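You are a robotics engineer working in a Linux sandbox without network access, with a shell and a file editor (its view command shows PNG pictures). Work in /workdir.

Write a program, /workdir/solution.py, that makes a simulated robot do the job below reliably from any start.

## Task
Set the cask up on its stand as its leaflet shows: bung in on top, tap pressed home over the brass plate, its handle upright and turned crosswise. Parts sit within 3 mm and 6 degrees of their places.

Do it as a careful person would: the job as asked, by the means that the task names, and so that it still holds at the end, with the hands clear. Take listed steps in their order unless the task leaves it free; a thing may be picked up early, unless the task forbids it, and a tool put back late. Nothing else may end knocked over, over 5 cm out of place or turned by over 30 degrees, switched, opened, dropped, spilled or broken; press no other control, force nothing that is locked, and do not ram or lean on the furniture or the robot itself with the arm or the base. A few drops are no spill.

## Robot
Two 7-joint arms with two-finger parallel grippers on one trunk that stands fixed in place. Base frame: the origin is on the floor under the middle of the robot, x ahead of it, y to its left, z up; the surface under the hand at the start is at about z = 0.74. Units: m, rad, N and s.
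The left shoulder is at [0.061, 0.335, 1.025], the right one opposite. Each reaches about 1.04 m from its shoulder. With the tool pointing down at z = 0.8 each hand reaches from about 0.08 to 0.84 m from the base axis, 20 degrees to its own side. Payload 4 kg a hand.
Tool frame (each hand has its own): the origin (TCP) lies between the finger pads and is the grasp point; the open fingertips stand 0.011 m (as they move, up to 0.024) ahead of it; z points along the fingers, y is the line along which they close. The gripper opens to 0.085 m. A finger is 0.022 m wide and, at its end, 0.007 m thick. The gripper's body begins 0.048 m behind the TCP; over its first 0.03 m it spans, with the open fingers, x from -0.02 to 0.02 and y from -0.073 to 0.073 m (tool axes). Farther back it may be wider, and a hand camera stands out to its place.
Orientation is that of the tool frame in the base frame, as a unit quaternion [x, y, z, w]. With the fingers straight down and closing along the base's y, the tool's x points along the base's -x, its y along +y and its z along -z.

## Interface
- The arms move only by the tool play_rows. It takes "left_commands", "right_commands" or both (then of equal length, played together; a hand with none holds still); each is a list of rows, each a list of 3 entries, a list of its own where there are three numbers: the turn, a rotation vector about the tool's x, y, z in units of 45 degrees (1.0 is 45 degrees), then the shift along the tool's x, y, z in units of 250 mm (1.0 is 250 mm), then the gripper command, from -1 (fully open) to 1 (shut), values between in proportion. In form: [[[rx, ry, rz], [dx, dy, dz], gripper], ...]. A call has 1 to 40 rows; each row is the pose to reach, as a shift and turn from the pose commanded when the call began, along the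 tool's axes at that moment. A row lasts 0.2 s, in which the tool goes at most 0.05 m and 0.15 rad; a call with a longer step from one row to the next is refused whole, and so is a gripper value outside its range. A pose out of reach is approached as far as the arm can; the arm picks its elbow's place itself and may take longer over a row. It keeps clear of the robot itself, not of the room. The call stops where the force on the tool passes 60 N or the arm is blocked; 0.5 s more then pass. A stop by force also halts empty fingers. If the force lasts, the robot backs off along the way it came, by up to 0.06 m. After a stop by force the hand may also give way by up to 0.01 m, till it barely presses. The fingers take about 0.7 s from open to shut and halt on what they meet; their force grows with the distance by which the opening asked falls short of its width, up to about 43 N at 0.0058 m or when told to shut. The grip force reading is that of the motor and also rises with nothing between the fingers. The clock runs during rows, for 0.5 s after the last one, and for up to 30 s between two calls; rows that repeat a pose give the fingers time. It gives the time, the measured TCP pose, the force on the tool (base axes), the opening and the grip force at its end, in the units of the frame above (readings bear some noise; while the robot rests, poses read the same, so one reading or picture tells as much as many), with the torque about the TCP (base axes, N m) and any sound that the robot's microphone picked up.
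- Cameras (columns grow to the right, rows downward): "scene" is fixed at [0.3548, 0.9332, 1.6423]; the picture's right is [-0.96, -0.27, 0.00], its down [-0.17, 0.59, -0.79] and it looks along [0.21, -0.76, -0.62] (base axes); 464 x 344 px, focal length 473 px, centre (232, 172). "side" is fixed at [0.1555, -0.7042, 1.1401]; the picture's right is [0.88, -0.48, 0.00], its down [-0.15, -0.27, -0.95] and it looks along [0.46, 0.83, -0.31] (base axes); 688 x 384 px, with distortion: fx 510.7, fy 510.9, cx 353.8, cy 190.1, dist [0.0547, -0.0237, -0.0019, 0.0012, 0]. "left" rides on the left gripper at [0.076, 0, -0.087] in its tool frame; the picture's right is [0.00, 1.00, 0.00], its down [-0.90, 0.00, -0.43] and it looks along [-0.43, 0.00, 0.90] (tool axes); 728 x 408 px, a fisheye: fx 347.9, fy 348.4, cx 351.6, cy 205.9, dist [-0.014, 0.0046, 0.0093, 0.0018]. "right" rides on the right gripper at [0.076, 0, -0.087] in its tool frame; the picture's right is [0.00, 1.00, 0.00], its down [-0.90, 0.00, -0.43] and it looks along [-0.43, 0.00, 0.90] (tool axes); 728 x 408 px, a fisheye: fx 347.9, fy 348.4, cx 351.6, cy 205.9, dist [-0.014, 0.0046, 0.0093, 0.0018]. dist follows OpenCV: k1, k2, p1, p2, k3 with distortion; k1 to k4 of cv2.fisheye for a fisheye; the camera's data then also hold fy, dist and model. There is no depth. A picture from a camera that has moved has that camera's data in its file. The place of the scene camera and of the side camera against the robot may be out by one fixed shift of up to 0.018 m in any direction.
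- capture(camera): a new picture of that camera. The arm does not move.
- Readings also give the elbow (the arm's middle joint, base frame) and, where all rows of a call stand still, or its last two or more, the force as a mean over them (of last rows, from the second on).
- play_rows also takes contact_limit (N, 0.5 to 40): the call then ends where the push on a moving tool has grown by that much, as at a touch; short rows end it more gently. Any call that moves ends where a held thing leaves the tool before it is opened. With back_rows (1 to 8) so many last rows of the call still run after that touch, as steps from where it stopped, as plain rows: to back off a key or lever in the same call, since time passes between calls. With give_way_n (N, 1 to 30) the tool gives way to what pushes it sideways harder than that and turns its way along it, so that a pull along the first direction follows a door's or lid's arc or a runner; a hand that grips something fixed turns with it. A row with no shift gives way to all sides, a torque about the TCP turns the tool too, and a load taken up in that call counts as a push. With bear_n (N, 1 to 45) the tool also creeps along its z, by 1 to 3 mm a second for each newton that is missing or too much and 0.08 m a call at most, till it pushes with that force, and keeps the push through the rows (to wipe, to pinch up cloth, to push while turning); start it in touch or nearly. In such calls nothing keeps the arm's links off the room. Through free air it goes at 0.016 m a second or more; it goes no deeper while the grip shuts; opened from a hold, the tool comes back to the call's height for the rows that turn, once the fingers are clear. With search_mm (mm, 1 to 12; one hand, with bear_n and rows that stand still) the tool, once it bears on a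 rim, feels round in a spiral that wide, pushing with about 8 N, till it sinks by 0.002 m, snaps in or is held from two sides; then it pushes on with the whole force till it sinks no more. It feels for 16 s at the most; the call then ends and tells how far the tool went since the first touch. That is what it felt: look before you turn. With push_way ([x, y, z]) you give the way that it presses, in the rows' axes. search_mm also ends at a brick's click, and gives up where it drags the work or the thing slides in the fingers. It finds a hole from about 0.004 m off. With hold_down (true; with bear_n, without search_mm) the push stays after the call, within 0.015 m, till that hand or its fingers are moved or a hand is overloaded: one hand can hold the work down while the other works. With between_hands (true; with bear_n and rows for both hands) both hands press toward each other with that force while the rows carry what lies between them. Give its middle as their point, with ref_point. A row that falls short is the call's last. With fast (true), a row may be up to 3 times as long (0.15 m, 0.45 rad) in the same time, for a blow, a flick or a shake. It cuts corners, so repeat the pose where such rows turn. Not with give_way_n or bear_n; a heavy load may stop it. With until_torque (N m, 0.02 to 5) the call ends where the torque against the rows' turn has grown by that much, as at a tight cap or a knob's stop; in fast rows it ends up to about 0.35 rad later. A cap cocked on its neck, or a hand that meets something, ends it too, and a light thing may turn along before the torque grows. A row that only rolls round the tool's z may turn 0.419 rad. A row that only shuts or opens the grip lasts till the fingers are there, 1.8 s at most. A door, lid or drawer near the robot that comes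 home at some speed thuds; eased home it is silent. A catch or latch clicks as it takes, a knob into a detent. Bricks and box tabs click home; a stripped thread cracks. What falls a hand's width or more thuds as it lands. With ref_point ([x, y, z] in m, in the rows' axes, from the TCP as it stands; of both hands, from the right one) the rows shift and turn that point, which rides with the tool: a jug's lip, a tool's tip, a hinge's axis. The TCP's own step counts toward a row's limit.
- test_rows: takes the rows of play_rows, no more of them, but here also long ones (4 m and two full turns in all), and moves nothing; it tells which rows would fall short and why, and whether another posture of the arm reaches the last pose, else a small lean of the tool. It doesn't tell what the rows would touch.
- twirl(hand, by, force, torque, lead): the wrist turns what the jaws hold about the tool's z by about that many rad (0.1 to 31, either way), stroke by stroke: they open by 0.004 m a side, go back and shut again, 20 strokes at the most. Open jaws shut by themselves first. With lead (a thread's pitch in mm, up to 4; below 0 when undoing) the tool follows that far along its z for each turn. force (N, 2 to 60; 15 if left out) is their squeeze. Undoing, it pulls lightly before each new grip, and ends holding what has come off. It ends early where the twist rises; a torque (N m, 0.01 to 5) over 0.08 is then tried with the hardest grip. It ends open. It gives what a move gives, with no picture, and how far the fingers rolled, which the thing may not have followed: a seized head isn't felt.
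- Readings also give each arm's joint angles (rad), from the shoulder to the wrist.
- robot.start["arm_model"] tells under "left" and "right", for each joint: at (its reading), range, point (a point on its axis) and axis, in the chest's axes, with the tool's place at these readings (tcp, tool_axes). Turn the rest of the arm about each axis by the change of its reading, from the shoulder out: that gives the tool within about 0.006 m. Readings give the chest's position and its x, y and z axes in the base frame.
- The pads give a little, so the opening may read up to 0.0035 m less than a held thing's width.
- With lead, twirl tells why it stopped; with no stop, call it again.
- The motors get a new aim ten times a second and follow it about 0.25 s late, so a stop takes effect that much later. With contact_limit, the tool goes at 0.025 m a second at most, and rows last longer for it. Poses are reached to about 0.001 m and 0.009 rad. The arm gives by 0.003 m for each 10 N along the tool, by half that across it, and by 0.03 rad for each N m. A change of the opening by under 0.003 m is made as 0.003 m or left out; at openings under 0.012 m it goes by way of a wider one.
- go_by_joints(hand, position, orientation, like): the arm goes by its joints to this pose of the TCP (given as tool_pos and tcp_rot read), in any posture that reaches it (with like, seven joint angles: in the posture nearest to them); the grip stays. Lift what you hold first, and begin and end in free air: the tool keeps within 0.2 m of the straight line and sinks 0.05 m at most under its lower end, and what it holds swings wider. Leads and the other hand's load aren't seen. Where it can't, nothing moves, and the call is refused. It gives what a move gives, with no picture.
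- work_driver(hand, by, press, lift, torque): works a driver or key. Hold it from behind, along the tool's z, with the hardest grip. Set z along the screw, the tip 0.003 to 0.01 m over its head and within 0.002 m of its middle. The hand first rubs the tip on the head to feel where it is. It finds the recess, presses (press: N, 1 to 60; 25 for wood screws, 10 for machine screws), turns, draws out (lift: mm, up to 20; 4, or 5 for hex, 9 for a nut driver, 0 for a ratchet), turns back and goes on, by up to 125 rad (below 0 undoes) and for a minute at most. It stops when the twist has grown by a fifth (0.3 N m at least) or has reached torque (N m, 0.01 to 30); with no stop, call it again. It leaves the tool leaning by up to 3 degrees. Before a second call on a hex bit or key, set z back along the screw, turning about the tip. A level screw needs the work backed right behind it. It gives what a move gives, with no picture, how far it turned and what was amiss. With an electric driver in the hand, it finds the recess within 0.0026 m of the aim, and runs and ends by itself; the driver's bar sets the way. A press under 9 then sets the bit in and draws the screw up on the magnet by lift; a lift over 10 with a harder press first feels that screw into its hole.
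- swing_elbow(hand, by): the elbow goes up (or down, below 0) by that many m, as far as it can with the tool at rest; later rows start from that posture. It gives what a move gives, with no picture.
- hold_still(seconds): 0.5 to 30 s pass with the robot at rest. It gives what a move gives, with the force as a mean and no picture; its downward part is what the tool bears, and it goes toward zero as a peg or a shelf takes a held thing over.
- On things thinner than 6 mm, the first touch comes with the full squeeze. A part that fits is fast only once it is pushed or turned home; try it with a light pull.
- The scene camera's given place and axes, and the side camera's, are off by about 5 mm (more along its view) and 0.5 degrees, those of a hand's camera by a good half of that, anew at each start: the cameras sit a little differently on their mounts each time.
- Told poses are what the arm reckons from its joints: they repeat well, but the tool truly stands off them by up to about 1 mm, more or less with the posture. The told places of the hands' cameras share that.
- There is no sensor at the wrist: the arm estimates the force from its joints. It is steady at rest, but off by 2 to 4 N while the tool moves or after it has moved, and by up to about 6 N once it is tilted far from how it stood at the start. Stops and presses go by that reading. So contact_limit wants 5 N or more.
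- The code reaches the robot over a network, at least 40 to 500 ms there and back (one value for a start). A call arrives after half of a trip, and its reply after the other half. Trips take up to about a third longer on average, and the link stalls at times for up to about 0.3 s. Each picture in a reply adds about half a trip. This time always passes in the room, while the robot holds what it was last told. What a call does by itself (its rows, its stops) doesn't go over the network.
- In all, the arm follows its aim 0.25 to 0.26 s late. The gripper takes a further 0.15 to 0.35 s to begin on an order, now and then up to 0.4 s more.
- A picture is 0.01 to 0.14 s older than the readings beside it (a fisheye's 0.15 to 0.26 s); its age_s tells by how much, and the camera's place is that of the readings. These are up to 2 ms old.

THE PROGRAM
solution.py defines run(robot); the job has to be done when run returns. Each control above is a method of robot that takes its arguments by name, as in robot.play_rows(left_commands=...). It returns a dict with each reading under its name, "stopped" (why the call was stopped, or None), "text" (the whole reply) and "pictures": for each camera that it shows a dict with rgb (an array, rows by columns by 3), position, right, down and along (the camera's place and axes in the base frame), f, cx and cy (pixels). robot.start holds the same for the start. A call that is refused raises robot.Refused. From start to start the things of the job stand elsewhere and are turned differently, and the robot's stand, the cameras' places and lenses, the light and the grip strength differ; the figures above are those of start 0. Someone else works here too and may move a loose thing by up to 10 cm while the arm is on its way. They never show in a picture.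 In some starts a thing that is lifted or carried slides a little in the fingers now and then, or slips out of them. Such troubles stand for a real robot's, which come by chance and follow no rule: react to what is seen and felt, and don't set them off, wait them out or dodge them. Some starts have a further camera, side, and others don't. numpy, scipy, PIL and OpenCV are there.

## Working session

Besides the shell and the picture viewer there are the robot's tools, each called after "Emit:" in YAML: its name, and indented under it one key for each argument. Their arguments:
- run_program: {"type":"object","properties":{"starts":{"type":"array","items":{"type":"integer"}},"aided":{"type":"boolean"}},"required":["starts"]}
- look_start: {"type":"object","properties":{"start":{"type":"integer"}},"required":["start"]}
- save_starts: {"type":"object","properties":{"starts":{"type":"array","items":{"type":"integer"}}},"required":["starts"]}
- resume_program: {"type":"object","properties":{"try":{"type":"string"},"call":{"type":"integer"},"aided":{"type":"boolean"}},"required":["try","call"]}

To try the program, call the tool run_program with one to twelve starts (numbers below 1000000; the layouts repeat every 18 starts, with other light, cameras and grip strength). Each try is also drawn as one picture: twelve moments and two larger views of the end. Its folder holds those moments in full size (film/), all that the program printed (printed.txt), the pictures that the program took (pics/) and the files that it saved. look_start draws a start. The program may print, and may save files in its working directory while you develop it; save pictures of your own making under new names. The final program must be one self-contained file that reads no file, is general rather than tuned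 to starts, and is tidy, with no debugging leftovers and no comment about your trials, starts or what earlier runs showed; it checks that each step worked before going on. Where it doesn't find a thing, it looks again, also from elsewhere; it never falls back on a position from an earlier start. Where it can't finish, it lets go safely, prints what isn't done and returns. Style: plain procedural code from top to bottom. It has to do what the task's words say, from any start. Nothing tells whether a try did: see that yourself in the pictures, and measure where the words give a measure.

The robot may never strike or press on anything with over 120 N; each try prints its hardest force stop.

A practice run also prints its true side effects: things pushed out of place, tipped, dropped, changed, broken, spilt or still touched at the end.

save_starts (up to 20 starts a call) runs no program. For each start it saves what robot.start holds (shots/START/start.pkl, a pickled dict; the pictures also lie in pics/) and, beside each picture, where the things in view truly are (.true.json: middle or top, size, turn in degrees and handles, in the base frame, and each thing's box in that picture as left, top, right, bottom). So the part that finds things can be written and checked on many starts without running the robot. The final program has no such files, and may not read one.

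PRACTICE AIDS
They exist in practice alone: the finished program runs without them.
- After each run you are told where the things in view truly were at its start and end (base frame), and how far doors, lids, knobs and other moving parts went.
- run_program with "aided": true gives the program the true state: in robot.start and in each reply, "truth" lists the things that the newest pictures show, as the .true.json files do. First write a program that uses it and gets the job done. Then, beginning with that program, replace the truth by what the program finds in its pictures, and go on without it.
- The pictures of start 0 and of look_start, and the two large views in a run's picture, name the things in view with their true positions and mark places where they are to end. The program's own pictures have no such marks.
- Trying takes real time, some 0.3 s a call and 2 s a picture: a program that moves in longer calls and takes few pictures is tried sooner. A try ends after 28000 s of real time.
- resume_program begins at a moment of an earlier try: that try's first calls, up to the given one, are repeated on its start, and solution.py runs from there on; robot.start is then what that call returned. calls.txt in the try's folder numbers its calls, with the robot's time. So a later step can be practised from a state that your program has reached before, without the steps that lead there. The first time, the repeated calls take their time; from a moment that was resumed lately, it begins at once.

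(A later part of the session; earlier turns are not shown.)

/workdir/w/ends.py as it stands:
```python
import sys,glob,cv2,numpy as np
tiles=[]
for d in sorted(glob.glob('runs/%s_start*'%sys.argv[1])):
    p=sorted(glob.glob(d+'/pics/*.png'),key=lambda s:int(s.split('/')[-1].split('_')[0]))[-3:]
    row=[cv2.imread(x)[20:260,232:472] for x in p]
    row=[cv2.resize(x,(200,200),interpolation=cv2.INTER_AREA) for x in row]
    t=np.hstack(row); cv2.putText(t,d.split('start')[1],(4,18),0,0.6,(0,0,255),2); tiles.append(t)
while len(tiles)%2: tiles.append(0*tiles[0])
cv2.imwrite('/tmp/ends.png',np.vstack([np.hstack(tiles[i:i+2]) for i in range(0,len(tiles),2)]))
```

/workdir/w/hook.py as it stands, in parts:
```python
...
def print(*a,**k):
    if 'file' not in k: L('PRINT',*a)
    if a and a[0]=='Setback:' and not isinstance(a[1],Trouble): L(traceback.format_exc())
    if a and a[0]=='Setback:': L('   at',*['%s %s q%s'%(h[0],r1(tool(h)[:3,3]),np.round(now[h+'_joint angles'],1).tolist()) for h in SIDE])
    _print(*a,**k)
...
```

View /tmp/ends.png

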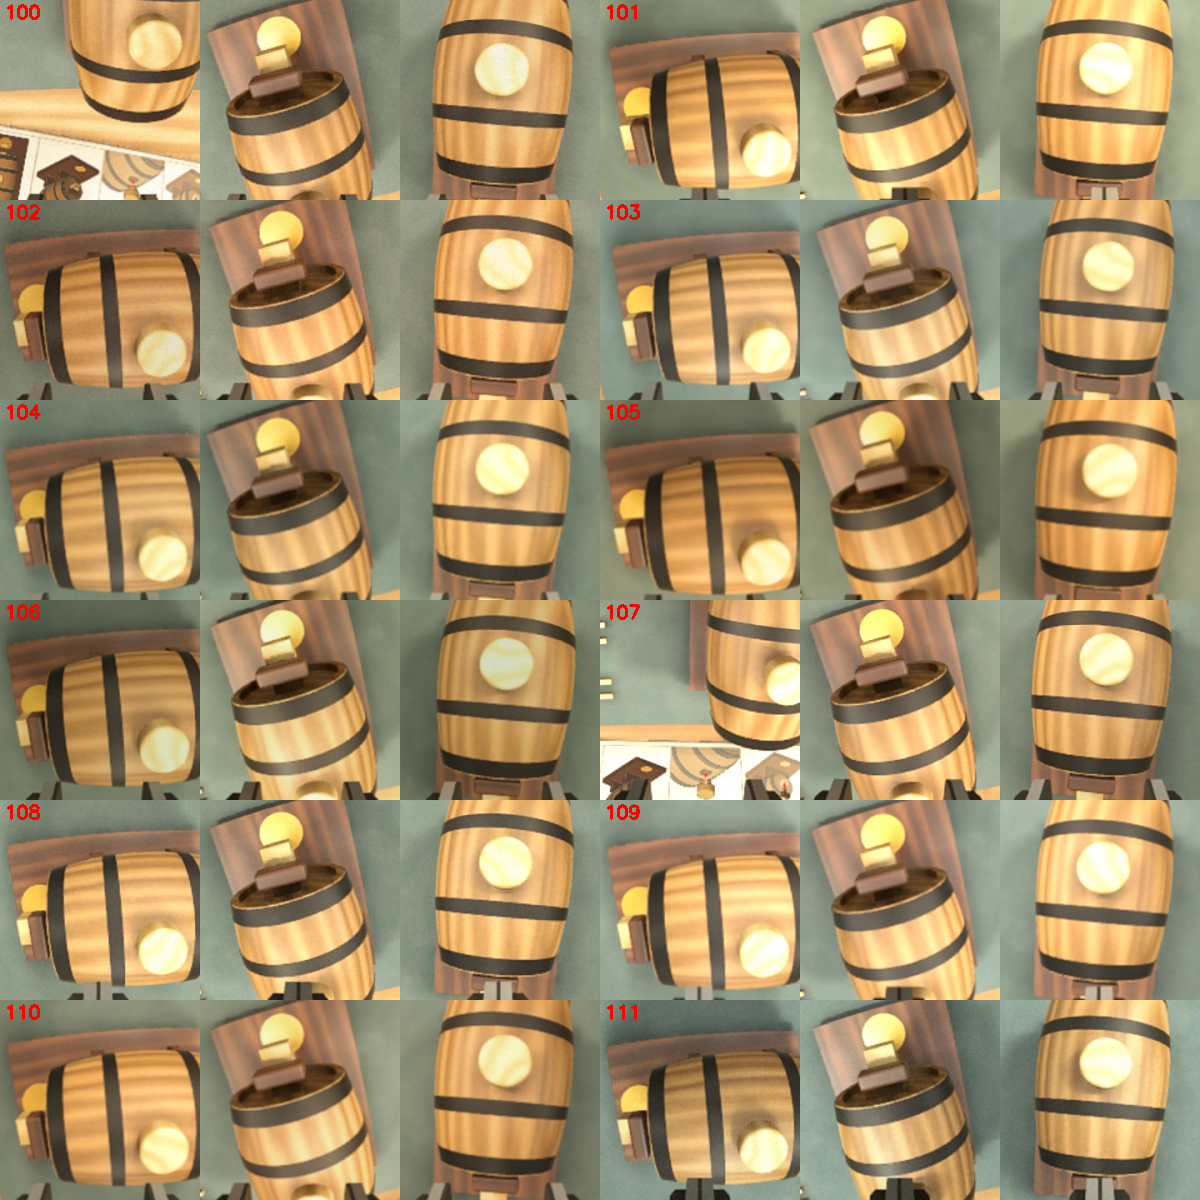

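Emit:
run_program:
  starts: [112,113,114,115,116,117,118,119,120,121,122,123]

```text
start 112: the program ran to its end; ended at 657 s after 421 calls; force stops 0; side effects: none; picture: runs/062_start112/film.png
truly, at the start (base frame, m): cask cradle middle [0.589, -0.2, 0.781], turned -90.0 degrees; cask cradle middle [0.664, -0.2, 0.781], turned -90.0 degrees; small oak cask middle [0.559, 0.22, 0.803], turned -90.0 degrees; tap handle middle [0.732, -0.173, 0.765], turned -171.0 degrees; wooden bung middle [0.519, -0.279, 0.765], turned -152.0 degrees; wooden cask tap middle [0.47, -0.16, 0.761], turned -90.0 degrees; cask plinth middle [0.559, 0.0, 0.759], turned -90.0 degrees; cask work board middle [0.559, 0.0, 0.756], turned -90.0 degrees
truly, at the end (base frame, m): cask cradle middle [0.549, 0.002, 0.786], turned -90.0 degrees; cask cradle middle [0.629, 0.002, 0.786], turned -90.0 degrees; small oak cask middle [0.589, 0.002, 0.848], turned -90.0 degrees; tap handle middle [0.502, 0.002, 0.852], turned -90.0 degrees; wooden bung middle [0.589, 0.002, 0.902], turned -107.0 degrees; wooden cask tap middle [0.511, 0.002, 0.848], turned -90.0 degrees; chocolate carton middle [0.484, 0.745, 0.75], turned -90.0 degrees
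The cask is set up.

start 113: the program ran to its end; ended at 923 s after 565 calls; force stops 0; side effects: none; picture: runs/062_start113/film.png
truly, at the start (base frame, m): cask cradle middle [0.489, -0.15, 0.781], turned -90.0 degrees; cask cradle middle [0.564, -0.15, 0.781], turned -90.0 degrees; small oak cask middle [0.459, 0.27, 0.803], turned -90.0 degrees; tap handle middle [0.607, -0.23, 0.756], turned -87.0 degrees; wooden bung middle [0.341, -0.278, 0.765], turned -14.0 degrees; wooden cask tap middle [0.37, -0.11, 0.761], turned -90.0 degrees; cask plinth middle [0.459, 0.05, 0.759], turned -90.0 degrees; cask work board middle [0.459, 0.05, 0.756], turned -90.0 degrees
truly, at the end (base frame, m): cask cradle middle [0.449, 0.052, 0.786], turned -90.0 degrees; cask cradle middle [0.529, 0.052, 0.786], turned -90.0 degrees; small oak cask middle [0.489, 0.052, 0.848], turned -90.0 degrees; tap handle middle [0.402, 0.052, 0.852], turned 90.0 degrees; wooden bung middle [0.489, 0.051, 0.902], turned 33.0 degrees; wooden cask tap middle [0.411, 0.052, 0.848], turned -90.0 degrees
Setback: the bung is not where it was
Setback: the cask does not sit right
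Setback: the cask does not sit right
The cask is set up.

start 114: the program ran to its end; ended at 577 s after 424 calls; force stops 0; side effects: none; picture: runs/062_start114/film.png
truly, at the start (base frame, m): cask cradle middle [0.589, -0.2, 0.781], turned -90.0 degrees; cask cradle middle [0.664, -0.2, 0.781], turned -90.0 degrees; small oak cask middle [0.559, 0.22, 0.803], turned -90.0 degrees; tap handle middle [0.453, -0.258, 0.775], turned -153.0 degrees; wooden bung middle [0.417, -0.205, 0.765], turned -74.0 degrees; wooden cask tap middle [0.47, -0.16, 0.761], turned -90.0 degrees; cask plinth middle [0.559, 0.0, 0.759], turned -90.0 degrees; cask work board middle [0.559, 0.0, 0.756], turned -90.0 degrees
truly, at the end (base frame, m): cask cradle middle [0.548, 0.001, 0.786], turned -90.0 degrees; cask cradle middle [0.628, 0.0, 0.786], turned -90.0 degrees; small oak cask middle [0.588, 0.001, 0.848], turned -90.0 degrees; tap handle middle [0.5, 0.001, 0.852], turned -90.0 degrees; wooden bung middle [0.588, 0.0, 0.902], turned -29.0 degrees; wooden cask tap middle [0.509, 0.001, 0.848], turned -90.0 degrees; chocolate carton middle [0.484, 0.745, 0.75], turned -90.0 degrees
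The cask is set up.

start 115: the program ran to its end; ended at 556 s after 424 calls; force stops 0; side effects: none; picture: runs/062_start115/film.png
truly, at the start (base frame, m): cask cradle middle [0.539, -0.15, 0.781], turned -90.0 degrees; cask cradle middle [0.614, -0.15, 0.781], turned -90.0 degrees; small oak cask middle [0.509, 0.27, 0.803], turned -90.0 degrees; tap handle middle [0.554, -0.23, 0.775], turned 157.0 degrees; wooden bung middle [0.345, -0.153, 0.765], turned 37.0 degrees; wooden cask tap middle [0.42, -0.11, 0.761], turned -90.0 degrees; cask plinth middle [0.509, 0.05, 0.759], turned -90.0 degrees; cask work board middle [0.509, 0.05, 0.756], turned -90.0 degrees
truly, at the end (base frame, m): cask cradle middle [0.499, 0.05, 0.786], turned -90.0 degrees; cask cradle middle [0.579, 0.05, 0.786], turned -90.0 degrees; small oak cask middle [0.539, 0.051, 0.848], turned -90.0 degrees; tap handle middle [0.452, 0.05, 0.852], turned -90.0 degrees; wooden bung middle [0.539, 0.051, 0.902], turned 82.0 degrees; wooden cask tap middle [0.461, 0.051, 0.848], turned -90.0 degrees
The cask is set up.

start 116: the program ran to its end; ended at 634 s after 426 calls; force stops 0; side effects: none; picture: runs/062_start116/film.png
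truly, at the start (base frame, m): cask cradle middle [0.489, -0.1, 0.781], turned -90.0 degrees; cask cradle middle [0.564, -0.1, 0.781], turned -90.0 degrees; small oak cask middle [0.459, 0.32, 0.803], turned -90.0 degrees; tap handle middle [0.594, 0.061, 0.775], turned 59.0 degrees; wooden bung middle [0.558, -0.203, 0.765], turned 123.0 degrees; wooden cask tap middle [0.37, -0.06, 0.761], turned -90.0 degrees; cask plinth middle [0.459, 0.1, 0.759], turned -90.0 degrees; cask work board middle [0.459, 0.1, 0.756], turned -90.0 degrees; cask leaflet middle [0.831, 0.17, 0.873], turned -104.0 degrees
truly, at the end (base frame, m): cask cradle middle [0.448, 0.101, 0.786], turned -90.0 degrees; cask cradle middle [0.528, 0.101, 0.786], turned -90.0 degrees; small oak cask middle [0.489, 0.101, 0.848], turned -90.0 degrees; tap handle middle [0.402, 0.101, 0.852], turned -90.0 degrees; wooden bung middle [0.489, 0.1, 0.901], turned 169.0 degrees; wooden cask tap middle [0.41, 0.101, 0.848], turned -90.0 degrees; cask plinth middle [0.458, 0.101, 0.759], turned -90.0 degrees
The cask is set up.

start 117: the program ran to its end; ended at 596 s after 420 calls; force stops 0; side effects: none; picture: runs/062_start117/film.png
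truly, at the start (base frame, m): cask cradle middle [0.489, -0.25, 0.781], turned -90.0 degrees; cask cradle middle [0.564, -0.25, 0.781], turned -90.0 degrees; small oak cask middle [0.459, 0.17, 0.803], turned -90.0 degrees; tap handle middle [0.314, -0.067, 0.775], turned -109.0 degrees; wooden bung middle [0.605, -0.224, 0.765], turned -53.0 degrees; wooden cask tap middle [0.37, -0.21, 0.761], turned -90.0 degrees; cask plinth middle [0.459, -0.05, 0.759], turned -90.0 degrees; cask work board middle [0.459, -0.05, 0.756], turned -90.0 degrees; cask leaflet middle [0.827, 0.062, 0.873], turned -94.0 degrees
truly, at the end (base frame, m): cask cradle middle [0.449, -0.049, 0.786], turned -90.0 degrees; cask cradle middle [0.529, -0.049, 0.786], turned -90.0 degrees; small oak cask middle [0.49, -0.049, 0.848], turned -90.0 degrees; tap handle middle [0.402, -0.049, 0.852], turned -90.0 degrees; wooden bung middle [0.49, -0.048, 0.902], turned -8.0 degrees; wooden cask tap middle [0.411, -0.049, 0.848], turned -90.0 degrees; sealed tea tin middle [0.504, 0.695, 0.751], turned -90.0 degrees; cask plinth middle [0.459, -0.049, 0.759], turned -90.0 degrees; chocolate carton middle [0.384, 0.695, 0.75], turned -90.0 degrees; cask work board middle [0.459, -0.05, 0.756], turned -90.0 degrees
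The cask is set up.

start 118: the program ran to its end; ended at 791 s after 479 calls; force stops 0; side effects: none; picture: runs/062_start118/film.png
truly, at the start (base frame, m): cask cradle middle [0.589, -0.05, 0.781], turned -90.0 degrees; cask cradle middle [0.664, -0.05, 0.781], turned -90.0 degrees; small oak cask middle [0.559, 0.37, 0.803], turned -90.0 degrees; tap handle middle [0.572, -0.169, 0.775], turned 127.0 degrees; wooden bung middle [0.436, -0.174, 0.765], turned 91.0 degrees; wooden cask tap middle [0.47, -0.01, 0.761], turned -90.0 degrees; cask plinth middle [0.559, 0.15, 0.759], turned -90.0 degrees; cask work board middle [0.559, 0.15, 0.756], turned -90.0 degrees
truly, at the end (base frame, m): cask cradle middle [0.549, 0.151, 0.786], turned -90.0 degrees; cask cradle middle [0.629, 0.151, 0.786], turned -90.0 degrees; small oak cask middle [0.589, 0.151, 0.848], turned -90.0 degrees; tap handle middle [0.502, 0.15, 0.852], turned -90.0 degrees; wooden bung middle [0.589, 0.15, 0.902], turned -89.0 degrees; wooden cask tap middle [0.511, 0.151, 0.848], turned -90.0 degrees; cask plinth middle [0.559, 0.151, 0.759], turned -90.0 degrees; cask work board middle [0.559, 0.15, 0.756], turned -90.0 degrees
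Setback: the cask does not sit right
The cask is set up.

start 119: the program ran to its end; ended at 810 s after 480 calls; force stops 0; side effects: none; picture: runs/062_start119/film.png
truly, at the start (base frame, m): cask cradle middle [0.439, -0.2, 0.781], turned -90.0 degrees; cask cradle middle [0.514, -0.2, 0.781], turned -90.0 degrees; small oak cask middle [0.409, 0.22, 0.803], turned -90.0 degrees; tap handle middle [0.456, -0.345, 0.775], turned 94.0 degrees; wooden bung middle [0.553, -0.231, 0.765], turned 73.0 degrees; wooden cask tap middle [0.32, -0.16, 0.761], turned -90.0 degrees; cask leaflet middle [0.718, -0.095, 0.873], turned -84.0 degrees; cask plinth middle [0.409, 0.0, 0.759], turned -90.0 degrees; cask work board middle [0.409, 0.0, 0.756], turned -90.0 degrees
truly, at the end (base frame, m): cask cradle middle [0.399, 0.001, 0.786], turned -90.0 degrees; cask cradle middle [0.479, 0.001, 0.786], turned -90.0 degrees; small oak cask middle [0.44, 0.001, 0.848], turned -90.0 degrees; tap handle middle [0.353, 0.001, 0.852], turned -90.0 degrees; wooden bung middle [0.441, 0.002, 0.902], turned 117.0 degrees; wooden cask tap middle [0.362, 0.001, 0.848], turned -90.0 degrees; cask leaflet middle [0.718, -0.095, 0.873], turned -84.0 degrees; sealed tea tin middle [0.454, 0.745, 0.751], turned -90.0 degrees; cask plinth middle [0.409, 0.001, 0.759], turned -90.0 degrees
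Setback: the cask does not sit right
The cask is set up.

start 120: the program ran to its end; ended at 734 s after 509 calls; force stops 0; side effects: none; picture: runs/062_start120/film.png
truly, at the start (base frame, m): cask cradle middle [0.489, -0.1, 0.781], turned -90.0 degrees; cask cradle middle [0.564, -0.1, 0.781], turned -90.0 degrees; small oak cask middle [0.459, 0.32, 0.803], turned -90.0 degrees; tap handle middle [0.329, -0.17, 0.775], turned 121.0 degrees; wooden bung middle [0.381, -0.01, 0.765], turned -136.0 degrees; wooden cask tap middle [0.37, -0.06, 0.761], turned -90.0 degrees; cask plinth middle [0.459, 0.1, 0.759], turned -90.0 degrees; cask work board middle [0.459, 0.1, 0.756], turned -90.0 degrees; cask leaflet middle [0.81, 0.075, 0.873], turned -86.0 degrees
truly, at the end (base frame, m): cask cradle middle [0.449, 0.101, 0.786], turned -90.0 degrees; cask cradle middle [0.529, 0.102, 0.786], turned -90.0 degrees; small oak cask middle [0.49, 0.102, 0.848], turned -90.0 degrees; tap handle middle [0.403, 0.101, 0.852], turned -90.0 degrees; wooden bung middle [0.491, 0.1, 0.902], turned -94.0 degrees; wooden cask tap middle [0.412, 0.101, 0.848], turned -90.0 degrees; cask plinth middle [0.459, 0.101, 0.759], turned -90.0 degrees
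Setback: the cask does not sit right
Setback: the right arm was stopped: stopped in row 6 (right hand): the held thing left the tool; the commanded pose is now the measured one
The cask is set up.

start 121: the program ran to its end; ended at 667 s after 427 calls; force stops 0; side effects: none; picture: runs/062_start121/film.png
truly, at the start (base frame, m): cask cradle middle [0.589, -0.15, 0.781], turned -90.0 degrees; cask cradle middle [0.664, -0.15, 0.781], turned -90.0 degrees; small oak cask middle [0.559, 0.27, 0.803], turned -90.0 degrees; tap handle middle [0.629, -0.234, 0.775], turned -56.0 degrees; wooden bung middle [0.664, -0.056, 0.765], turned 64.0 degrees; wooden cask tap middle [0.47, -0.11, 0.761], turned -90.0 degrees; cask plinth middle [0.559, 0.05, 0.759], turned -90.0 degrees; cask work board middle [0.559, 0.05, 0.756], turned -90.0 degrees
truly, at the end (base frame, m): cask cradle middle [0.549, 0.051, 0.786], turned -90.0 degrees; cask cradle middle [0.629, 0.051, 0.786], turned -90.0 degrees; small oak cask middle [0.588, 0.051, 0.848], turned -90.0 degrees; tap handle middle [0.501, 0.052, 0.852], turned 90.0 degrees; wooden bung middle [0.588, 0.051, 0.902], turned -71.0 degrees; wooden cask tap middle [0.51, 0.051, 0.848], turned -90.0 degrees
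The cask is set up.

start 122: the program ran to its end; ended at 658 s after 459 calls; force stops 0; side effects: none; picture: runs/062_start122/film.png
truly, at the start (base frame, m): cask cradle middle [0.589, -0.05, 0.781], turned -90.0 degrees; cask cradle middle [0.664, -0.05, 0.781], turned -90.0 degrees; small oak cask middle [0.559, 0.37, 0.803], turned -90.0 degrees; tap handle middle [0.415, 0.026, 0.775], turned 164.0 degrees; wooden bung middle [0.444, -0.203, 0.765], turned 86.0 degrees; wooden cask tap middle [0.47, -0.01, 0.761], turned -90.0 degrees; cask plinth middle [0.559, 0.15, 0.759], turned -90.0 degrees; cask work board middle [0.559, 0.15, 0.756], turned -90.0 degrees; cask leaflet middle [0.892, 0.224, 0.873], turned -87.0 degrees
truly, at the end (base frame, m): cask cradle middle [0.548, 0.152, 0.786], turned -90.0 degrees; cask cradle middle [0.628, 0.152, 0.786], turned -90.0 degrees; small oak cask middle [0.587, 0.152, 0.848], turned -90.0 degrees; tap handle middle [0.499, 0.152, 0.852], turned -90.0 degrees; wooden bung middle [0.587, 0.151, 0.902], turned -94.0 degrees; wooden cask tap middle [0.509, 0.152, 0.848], turned -90.0 degrees; cask plinth middle [0.558, 0.151, 0.759], turned -90.0 degrees; cask work board middle [0.559, 0.15, 0.756], turned -90.0 degrees
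Setback: the right arm was stopped: stopped in row 7 (right hand): the held thing left the tool; the commanded pose is now the measured one
The cask is set up.

start 123: the program ran to its end; ended at 650 s after 424 calls; force stops 0; side effects: none; picture: runs/062_start123/film.png
truly, at the start (base frame, m): cask cradle middle [0.539, -0.15, 0.781], turned -90.0 degrees; cask cradle middle [0.614, -0.15, 0.781], turned -90.0 degrees; small oak cask middle [0.509, 0.27, 0.803], turned -90.0 degrees; tap handle middle [0.431, 0.149, 0.775], turned 12.0 degrees; wooden bung middle [0.364, -0.293, 0.765], turned 118.0 degrees; wooden cask tap middle [0.42, -0.11, 0.761], turned -90.0 degrees; cask plinth middle [0.509, 0.05, 0.759], turned -90.0 degrees; cask work board middle [0.509, 0.05, 0.756], turned -90.0 degrees; cask leaflet middle [0.856, -0.013, 0.873], turned -88.0 degrees
truly, at the end (base frame, m): cask cradle middle [0.498, 0.051, 0.786], turned -90.0 degrees; cask cradle middle [0.578, 0.051, 0.786], turned -90.0 degrees; small oak cask middle [0.538, 0.051, 0.848], turned -90.0 degrees; tap handle middle [0.45, 0.051, 0.852], turned 90.0 degrees; wooden bung middle [0.538, 0.05, 0.902], turned 162.0 degrees; wooden cask tap middle [0.46, 0.051, 0.848], turned -90.0 degrees
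The cask is set up.
```

```bash
cd /workdir; python3 w/ends.py 062; md5sum solution.py runs/061_start100/solution.py runs/062_start123/solution.py
cat > /tmp/m.py <<'E'
import numpy as np
# start: plinth at start (x,y); end: cradle, cradle, cask, handle, bung, tap (mm)
D={
100:((559,150),(549,151,786),(629,151,786),(589,151,848),(502,150,852),(589,151,902),(511,151,848)),
101:((409,0),(398,1,786),(478,1,786),(438,1,848),(350,-1,852),(438,1,902),(360,0,848)),
102:((459,100),(449,100,786),(529,100,786),(490,100,848),(403,100,852),(490,100,902),(412,100,848)),
103:((559,50),(549,52,786),(629,52,786),(588,52,848),(501,52,852),(588,52,902),(510,52,848)),
104:((559,150),(547,151,786),(628,151,786),(587,151,848),(500,151,852),(588,151,902),(509,151,848)),
105:((509,50),(499,52,786),(579,52,786),(538,52,848),(451,52,852),(539,51,902),(460,52,848)),
106:((509,0),(499,1,786),(579,1,786),(539,1,848),(452,1,852),(539,3,902),(461,1,848)),
107:((559,150),(549,152,786),(630,152,786),(590,152,848),(503,152,852),(590,150,901),(512,152,848)),
108:((559,0),(550,2,786),(630,2,786),(590,2,848),(503,2,852),(590,2,902),(512,2,848)),
109:((459,0),(449,0,786),(529,0,786),(489,0,848),(402,0,852),(490,1,902),(411,0,848)),
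110:((459,50),(447,51,786),(527,50,786),(486,51,848),(398,51,852),(485,51,902),(408,51,848)),
111:((509,50),(499,51,786),(579,51,786),(540,51,848),(453,51,852),(540,51,902),(462,51,848)),
112:((559,0),(549,2,786),(629,2,786),(589,2,848),(502,2,852),(589,2,902),(511,2,848)),
113:((459,50),(449,52,786),(529,52,786),(489,52,848),(402,52,852),(489,51,902),(411,52,848)),
114:((559,0),(548,1,786),(628,0,786),(588,1,848),(500,1,852),(588,0,902),(509,1,848)),
115:((509,50),(499,50,786),(579,50,786),(539,51,848),(452,50,852),(539,51,902),(461,51,848)),
116:((459,100),(448,101,786),(528,101,786),(489,101,848),(402,101,852),(489,100,901),(410,101,848)),
117:((459,-50),(449,-49,786),(529,-49,786),(490,-49,848),(402,-49,852),(490,-48,902),(411,-49,848)),
118:((559,150),(549,151,786),(629,151,786),(589,151,848),(502,150,852),(589,150,902),(511,151,848)),
119:((409,0),(399,1,786),(479,1,786),(440,1,848),(353,1,852),(441,2,902),(362,1,848)),
120:((459,100),(449,101,786),(529,102,786),(490,102,848),(403,101,852),(491,100,902),(412,101,848)),
121:((559,50),(549,51,786),(629,51,786),(588,51,848),(501,52,852),(588,51,902),(510,51,848)),
122:((559,150),(548,152,786),(628,152,786),(587,152,848),(499,152,852),(587,151,902),(509,152,848)),
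123:((509,50),(498,51,786),(578,51,786),(538,51,848),(450,51,852),(538,50,902),(460,51,848))}
P=np.array([(-10,0,786),(70,0,786),(30,0,848),(-57.7,0,852),(30,0,902),(-48.5,0,848)])
for s,(b,*e) in D.items():
    e=np.array(e,float); pl=(e[0]+e[1])[:2]/2-(30,0)
    print(s,'on stand %.1f'%np.linalg.norm(e-P-(*pl,0),axis=1).max(),'stand drift %.1f'%np.linalg.norm(pl-b),'vs first place %.1f'%np.linalg.norm(e-P-(*b,0),axis=1).max())
E
python3 /tmp/m.py; grep -l "left the tool" runs/06[12]_start*/printed.txt; grep -L "Setback" runs/06[12]_start*/printed.txt | wc -l
```

```text
d63c35eac3e7bf26fdbb156e1590c527  solution.py
d63c35eac3e7bf26fdbb156e1590c527  runs/061_start100/solution.py
d63c35eac3e7bf26fdbb156e1590c527  runs/062_start123/solution.py
100 on stand 1.2 stand drift 1.0 vs first place 1.1
101 on stand 2.0 stand drift 1.4 vs first place 1.6
102 on stand 1.7 stand drift 0.0 vs first place 1.7
103 on stand 1.0 stand drift 2.0 vs first place 2.2
104 on stand 0.5 stand drift 1.8 vs first place 2.2
105 on stand 1.0 stand drift 2.0 vs first place 2.2
106 on stand 2.0 stand drift 1.0 vs first place 3.0
107 on stand 2.3 stand drift 2.1 vs first place 2.6
108 on stand 0.7 stand drift 2.2 vs first place 2.6
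109 on stand 1.4 stand drift 0.0 vs first place 1.4
110 on stand 2.1 stand drift 2.1 vs first place 4.1
111 on stand 1.7 stand drift 1.0 vs first place 2.0
112 on stand 0.7 stand drift 2.0 vs first place 2.1
113 on stand 1.0 stand drift 2.0 vs first place 2.1
114 on stand 0.7 stand drift 1.1 vs first place 1.8
115 on stand 1.1 stand drift 0.0 vs first place 1.1
116 on stand 1.7 stand drift 1.4 vs first place 1.4
117 on stand 1.4 stand drift 1.0 vs first place 2.2
118 on stand 1.2 stand drift 1.0 vs first place 1.1
119 on stand 2.2 stand drift 1.0 vs first place 2.8
120 on stand 2.5 stand drift 1.5 vs first place 2.2
121 on stand 1.0 stand drift 1.0 vs first place 2.0
122 on stand 1.4 stand drift 2.2 vs first place 3.0
123 on stand 1.0 stand drift 1.4 vs first place 1.6
runs/061_start101/printed.txt
runs/061_start102/printed.txt
runs/061_start105/printed.txt
runs/061_start107/printed.txt
runs/062_start120/printed.txt
runs/062_start122/printed.txt
11
```

View /tmp/ends.png

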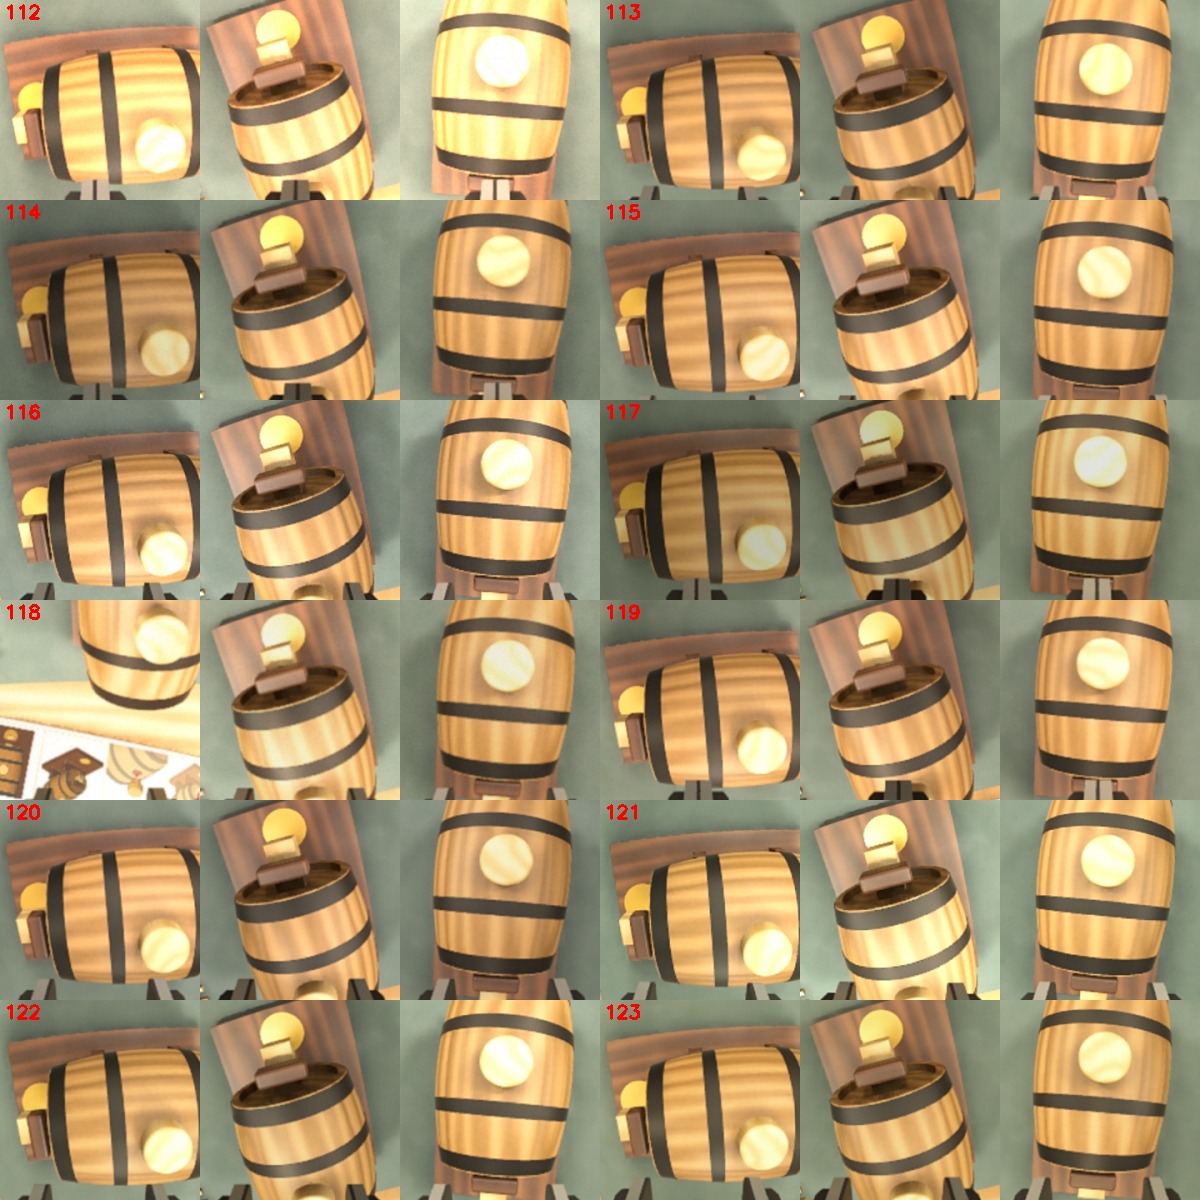

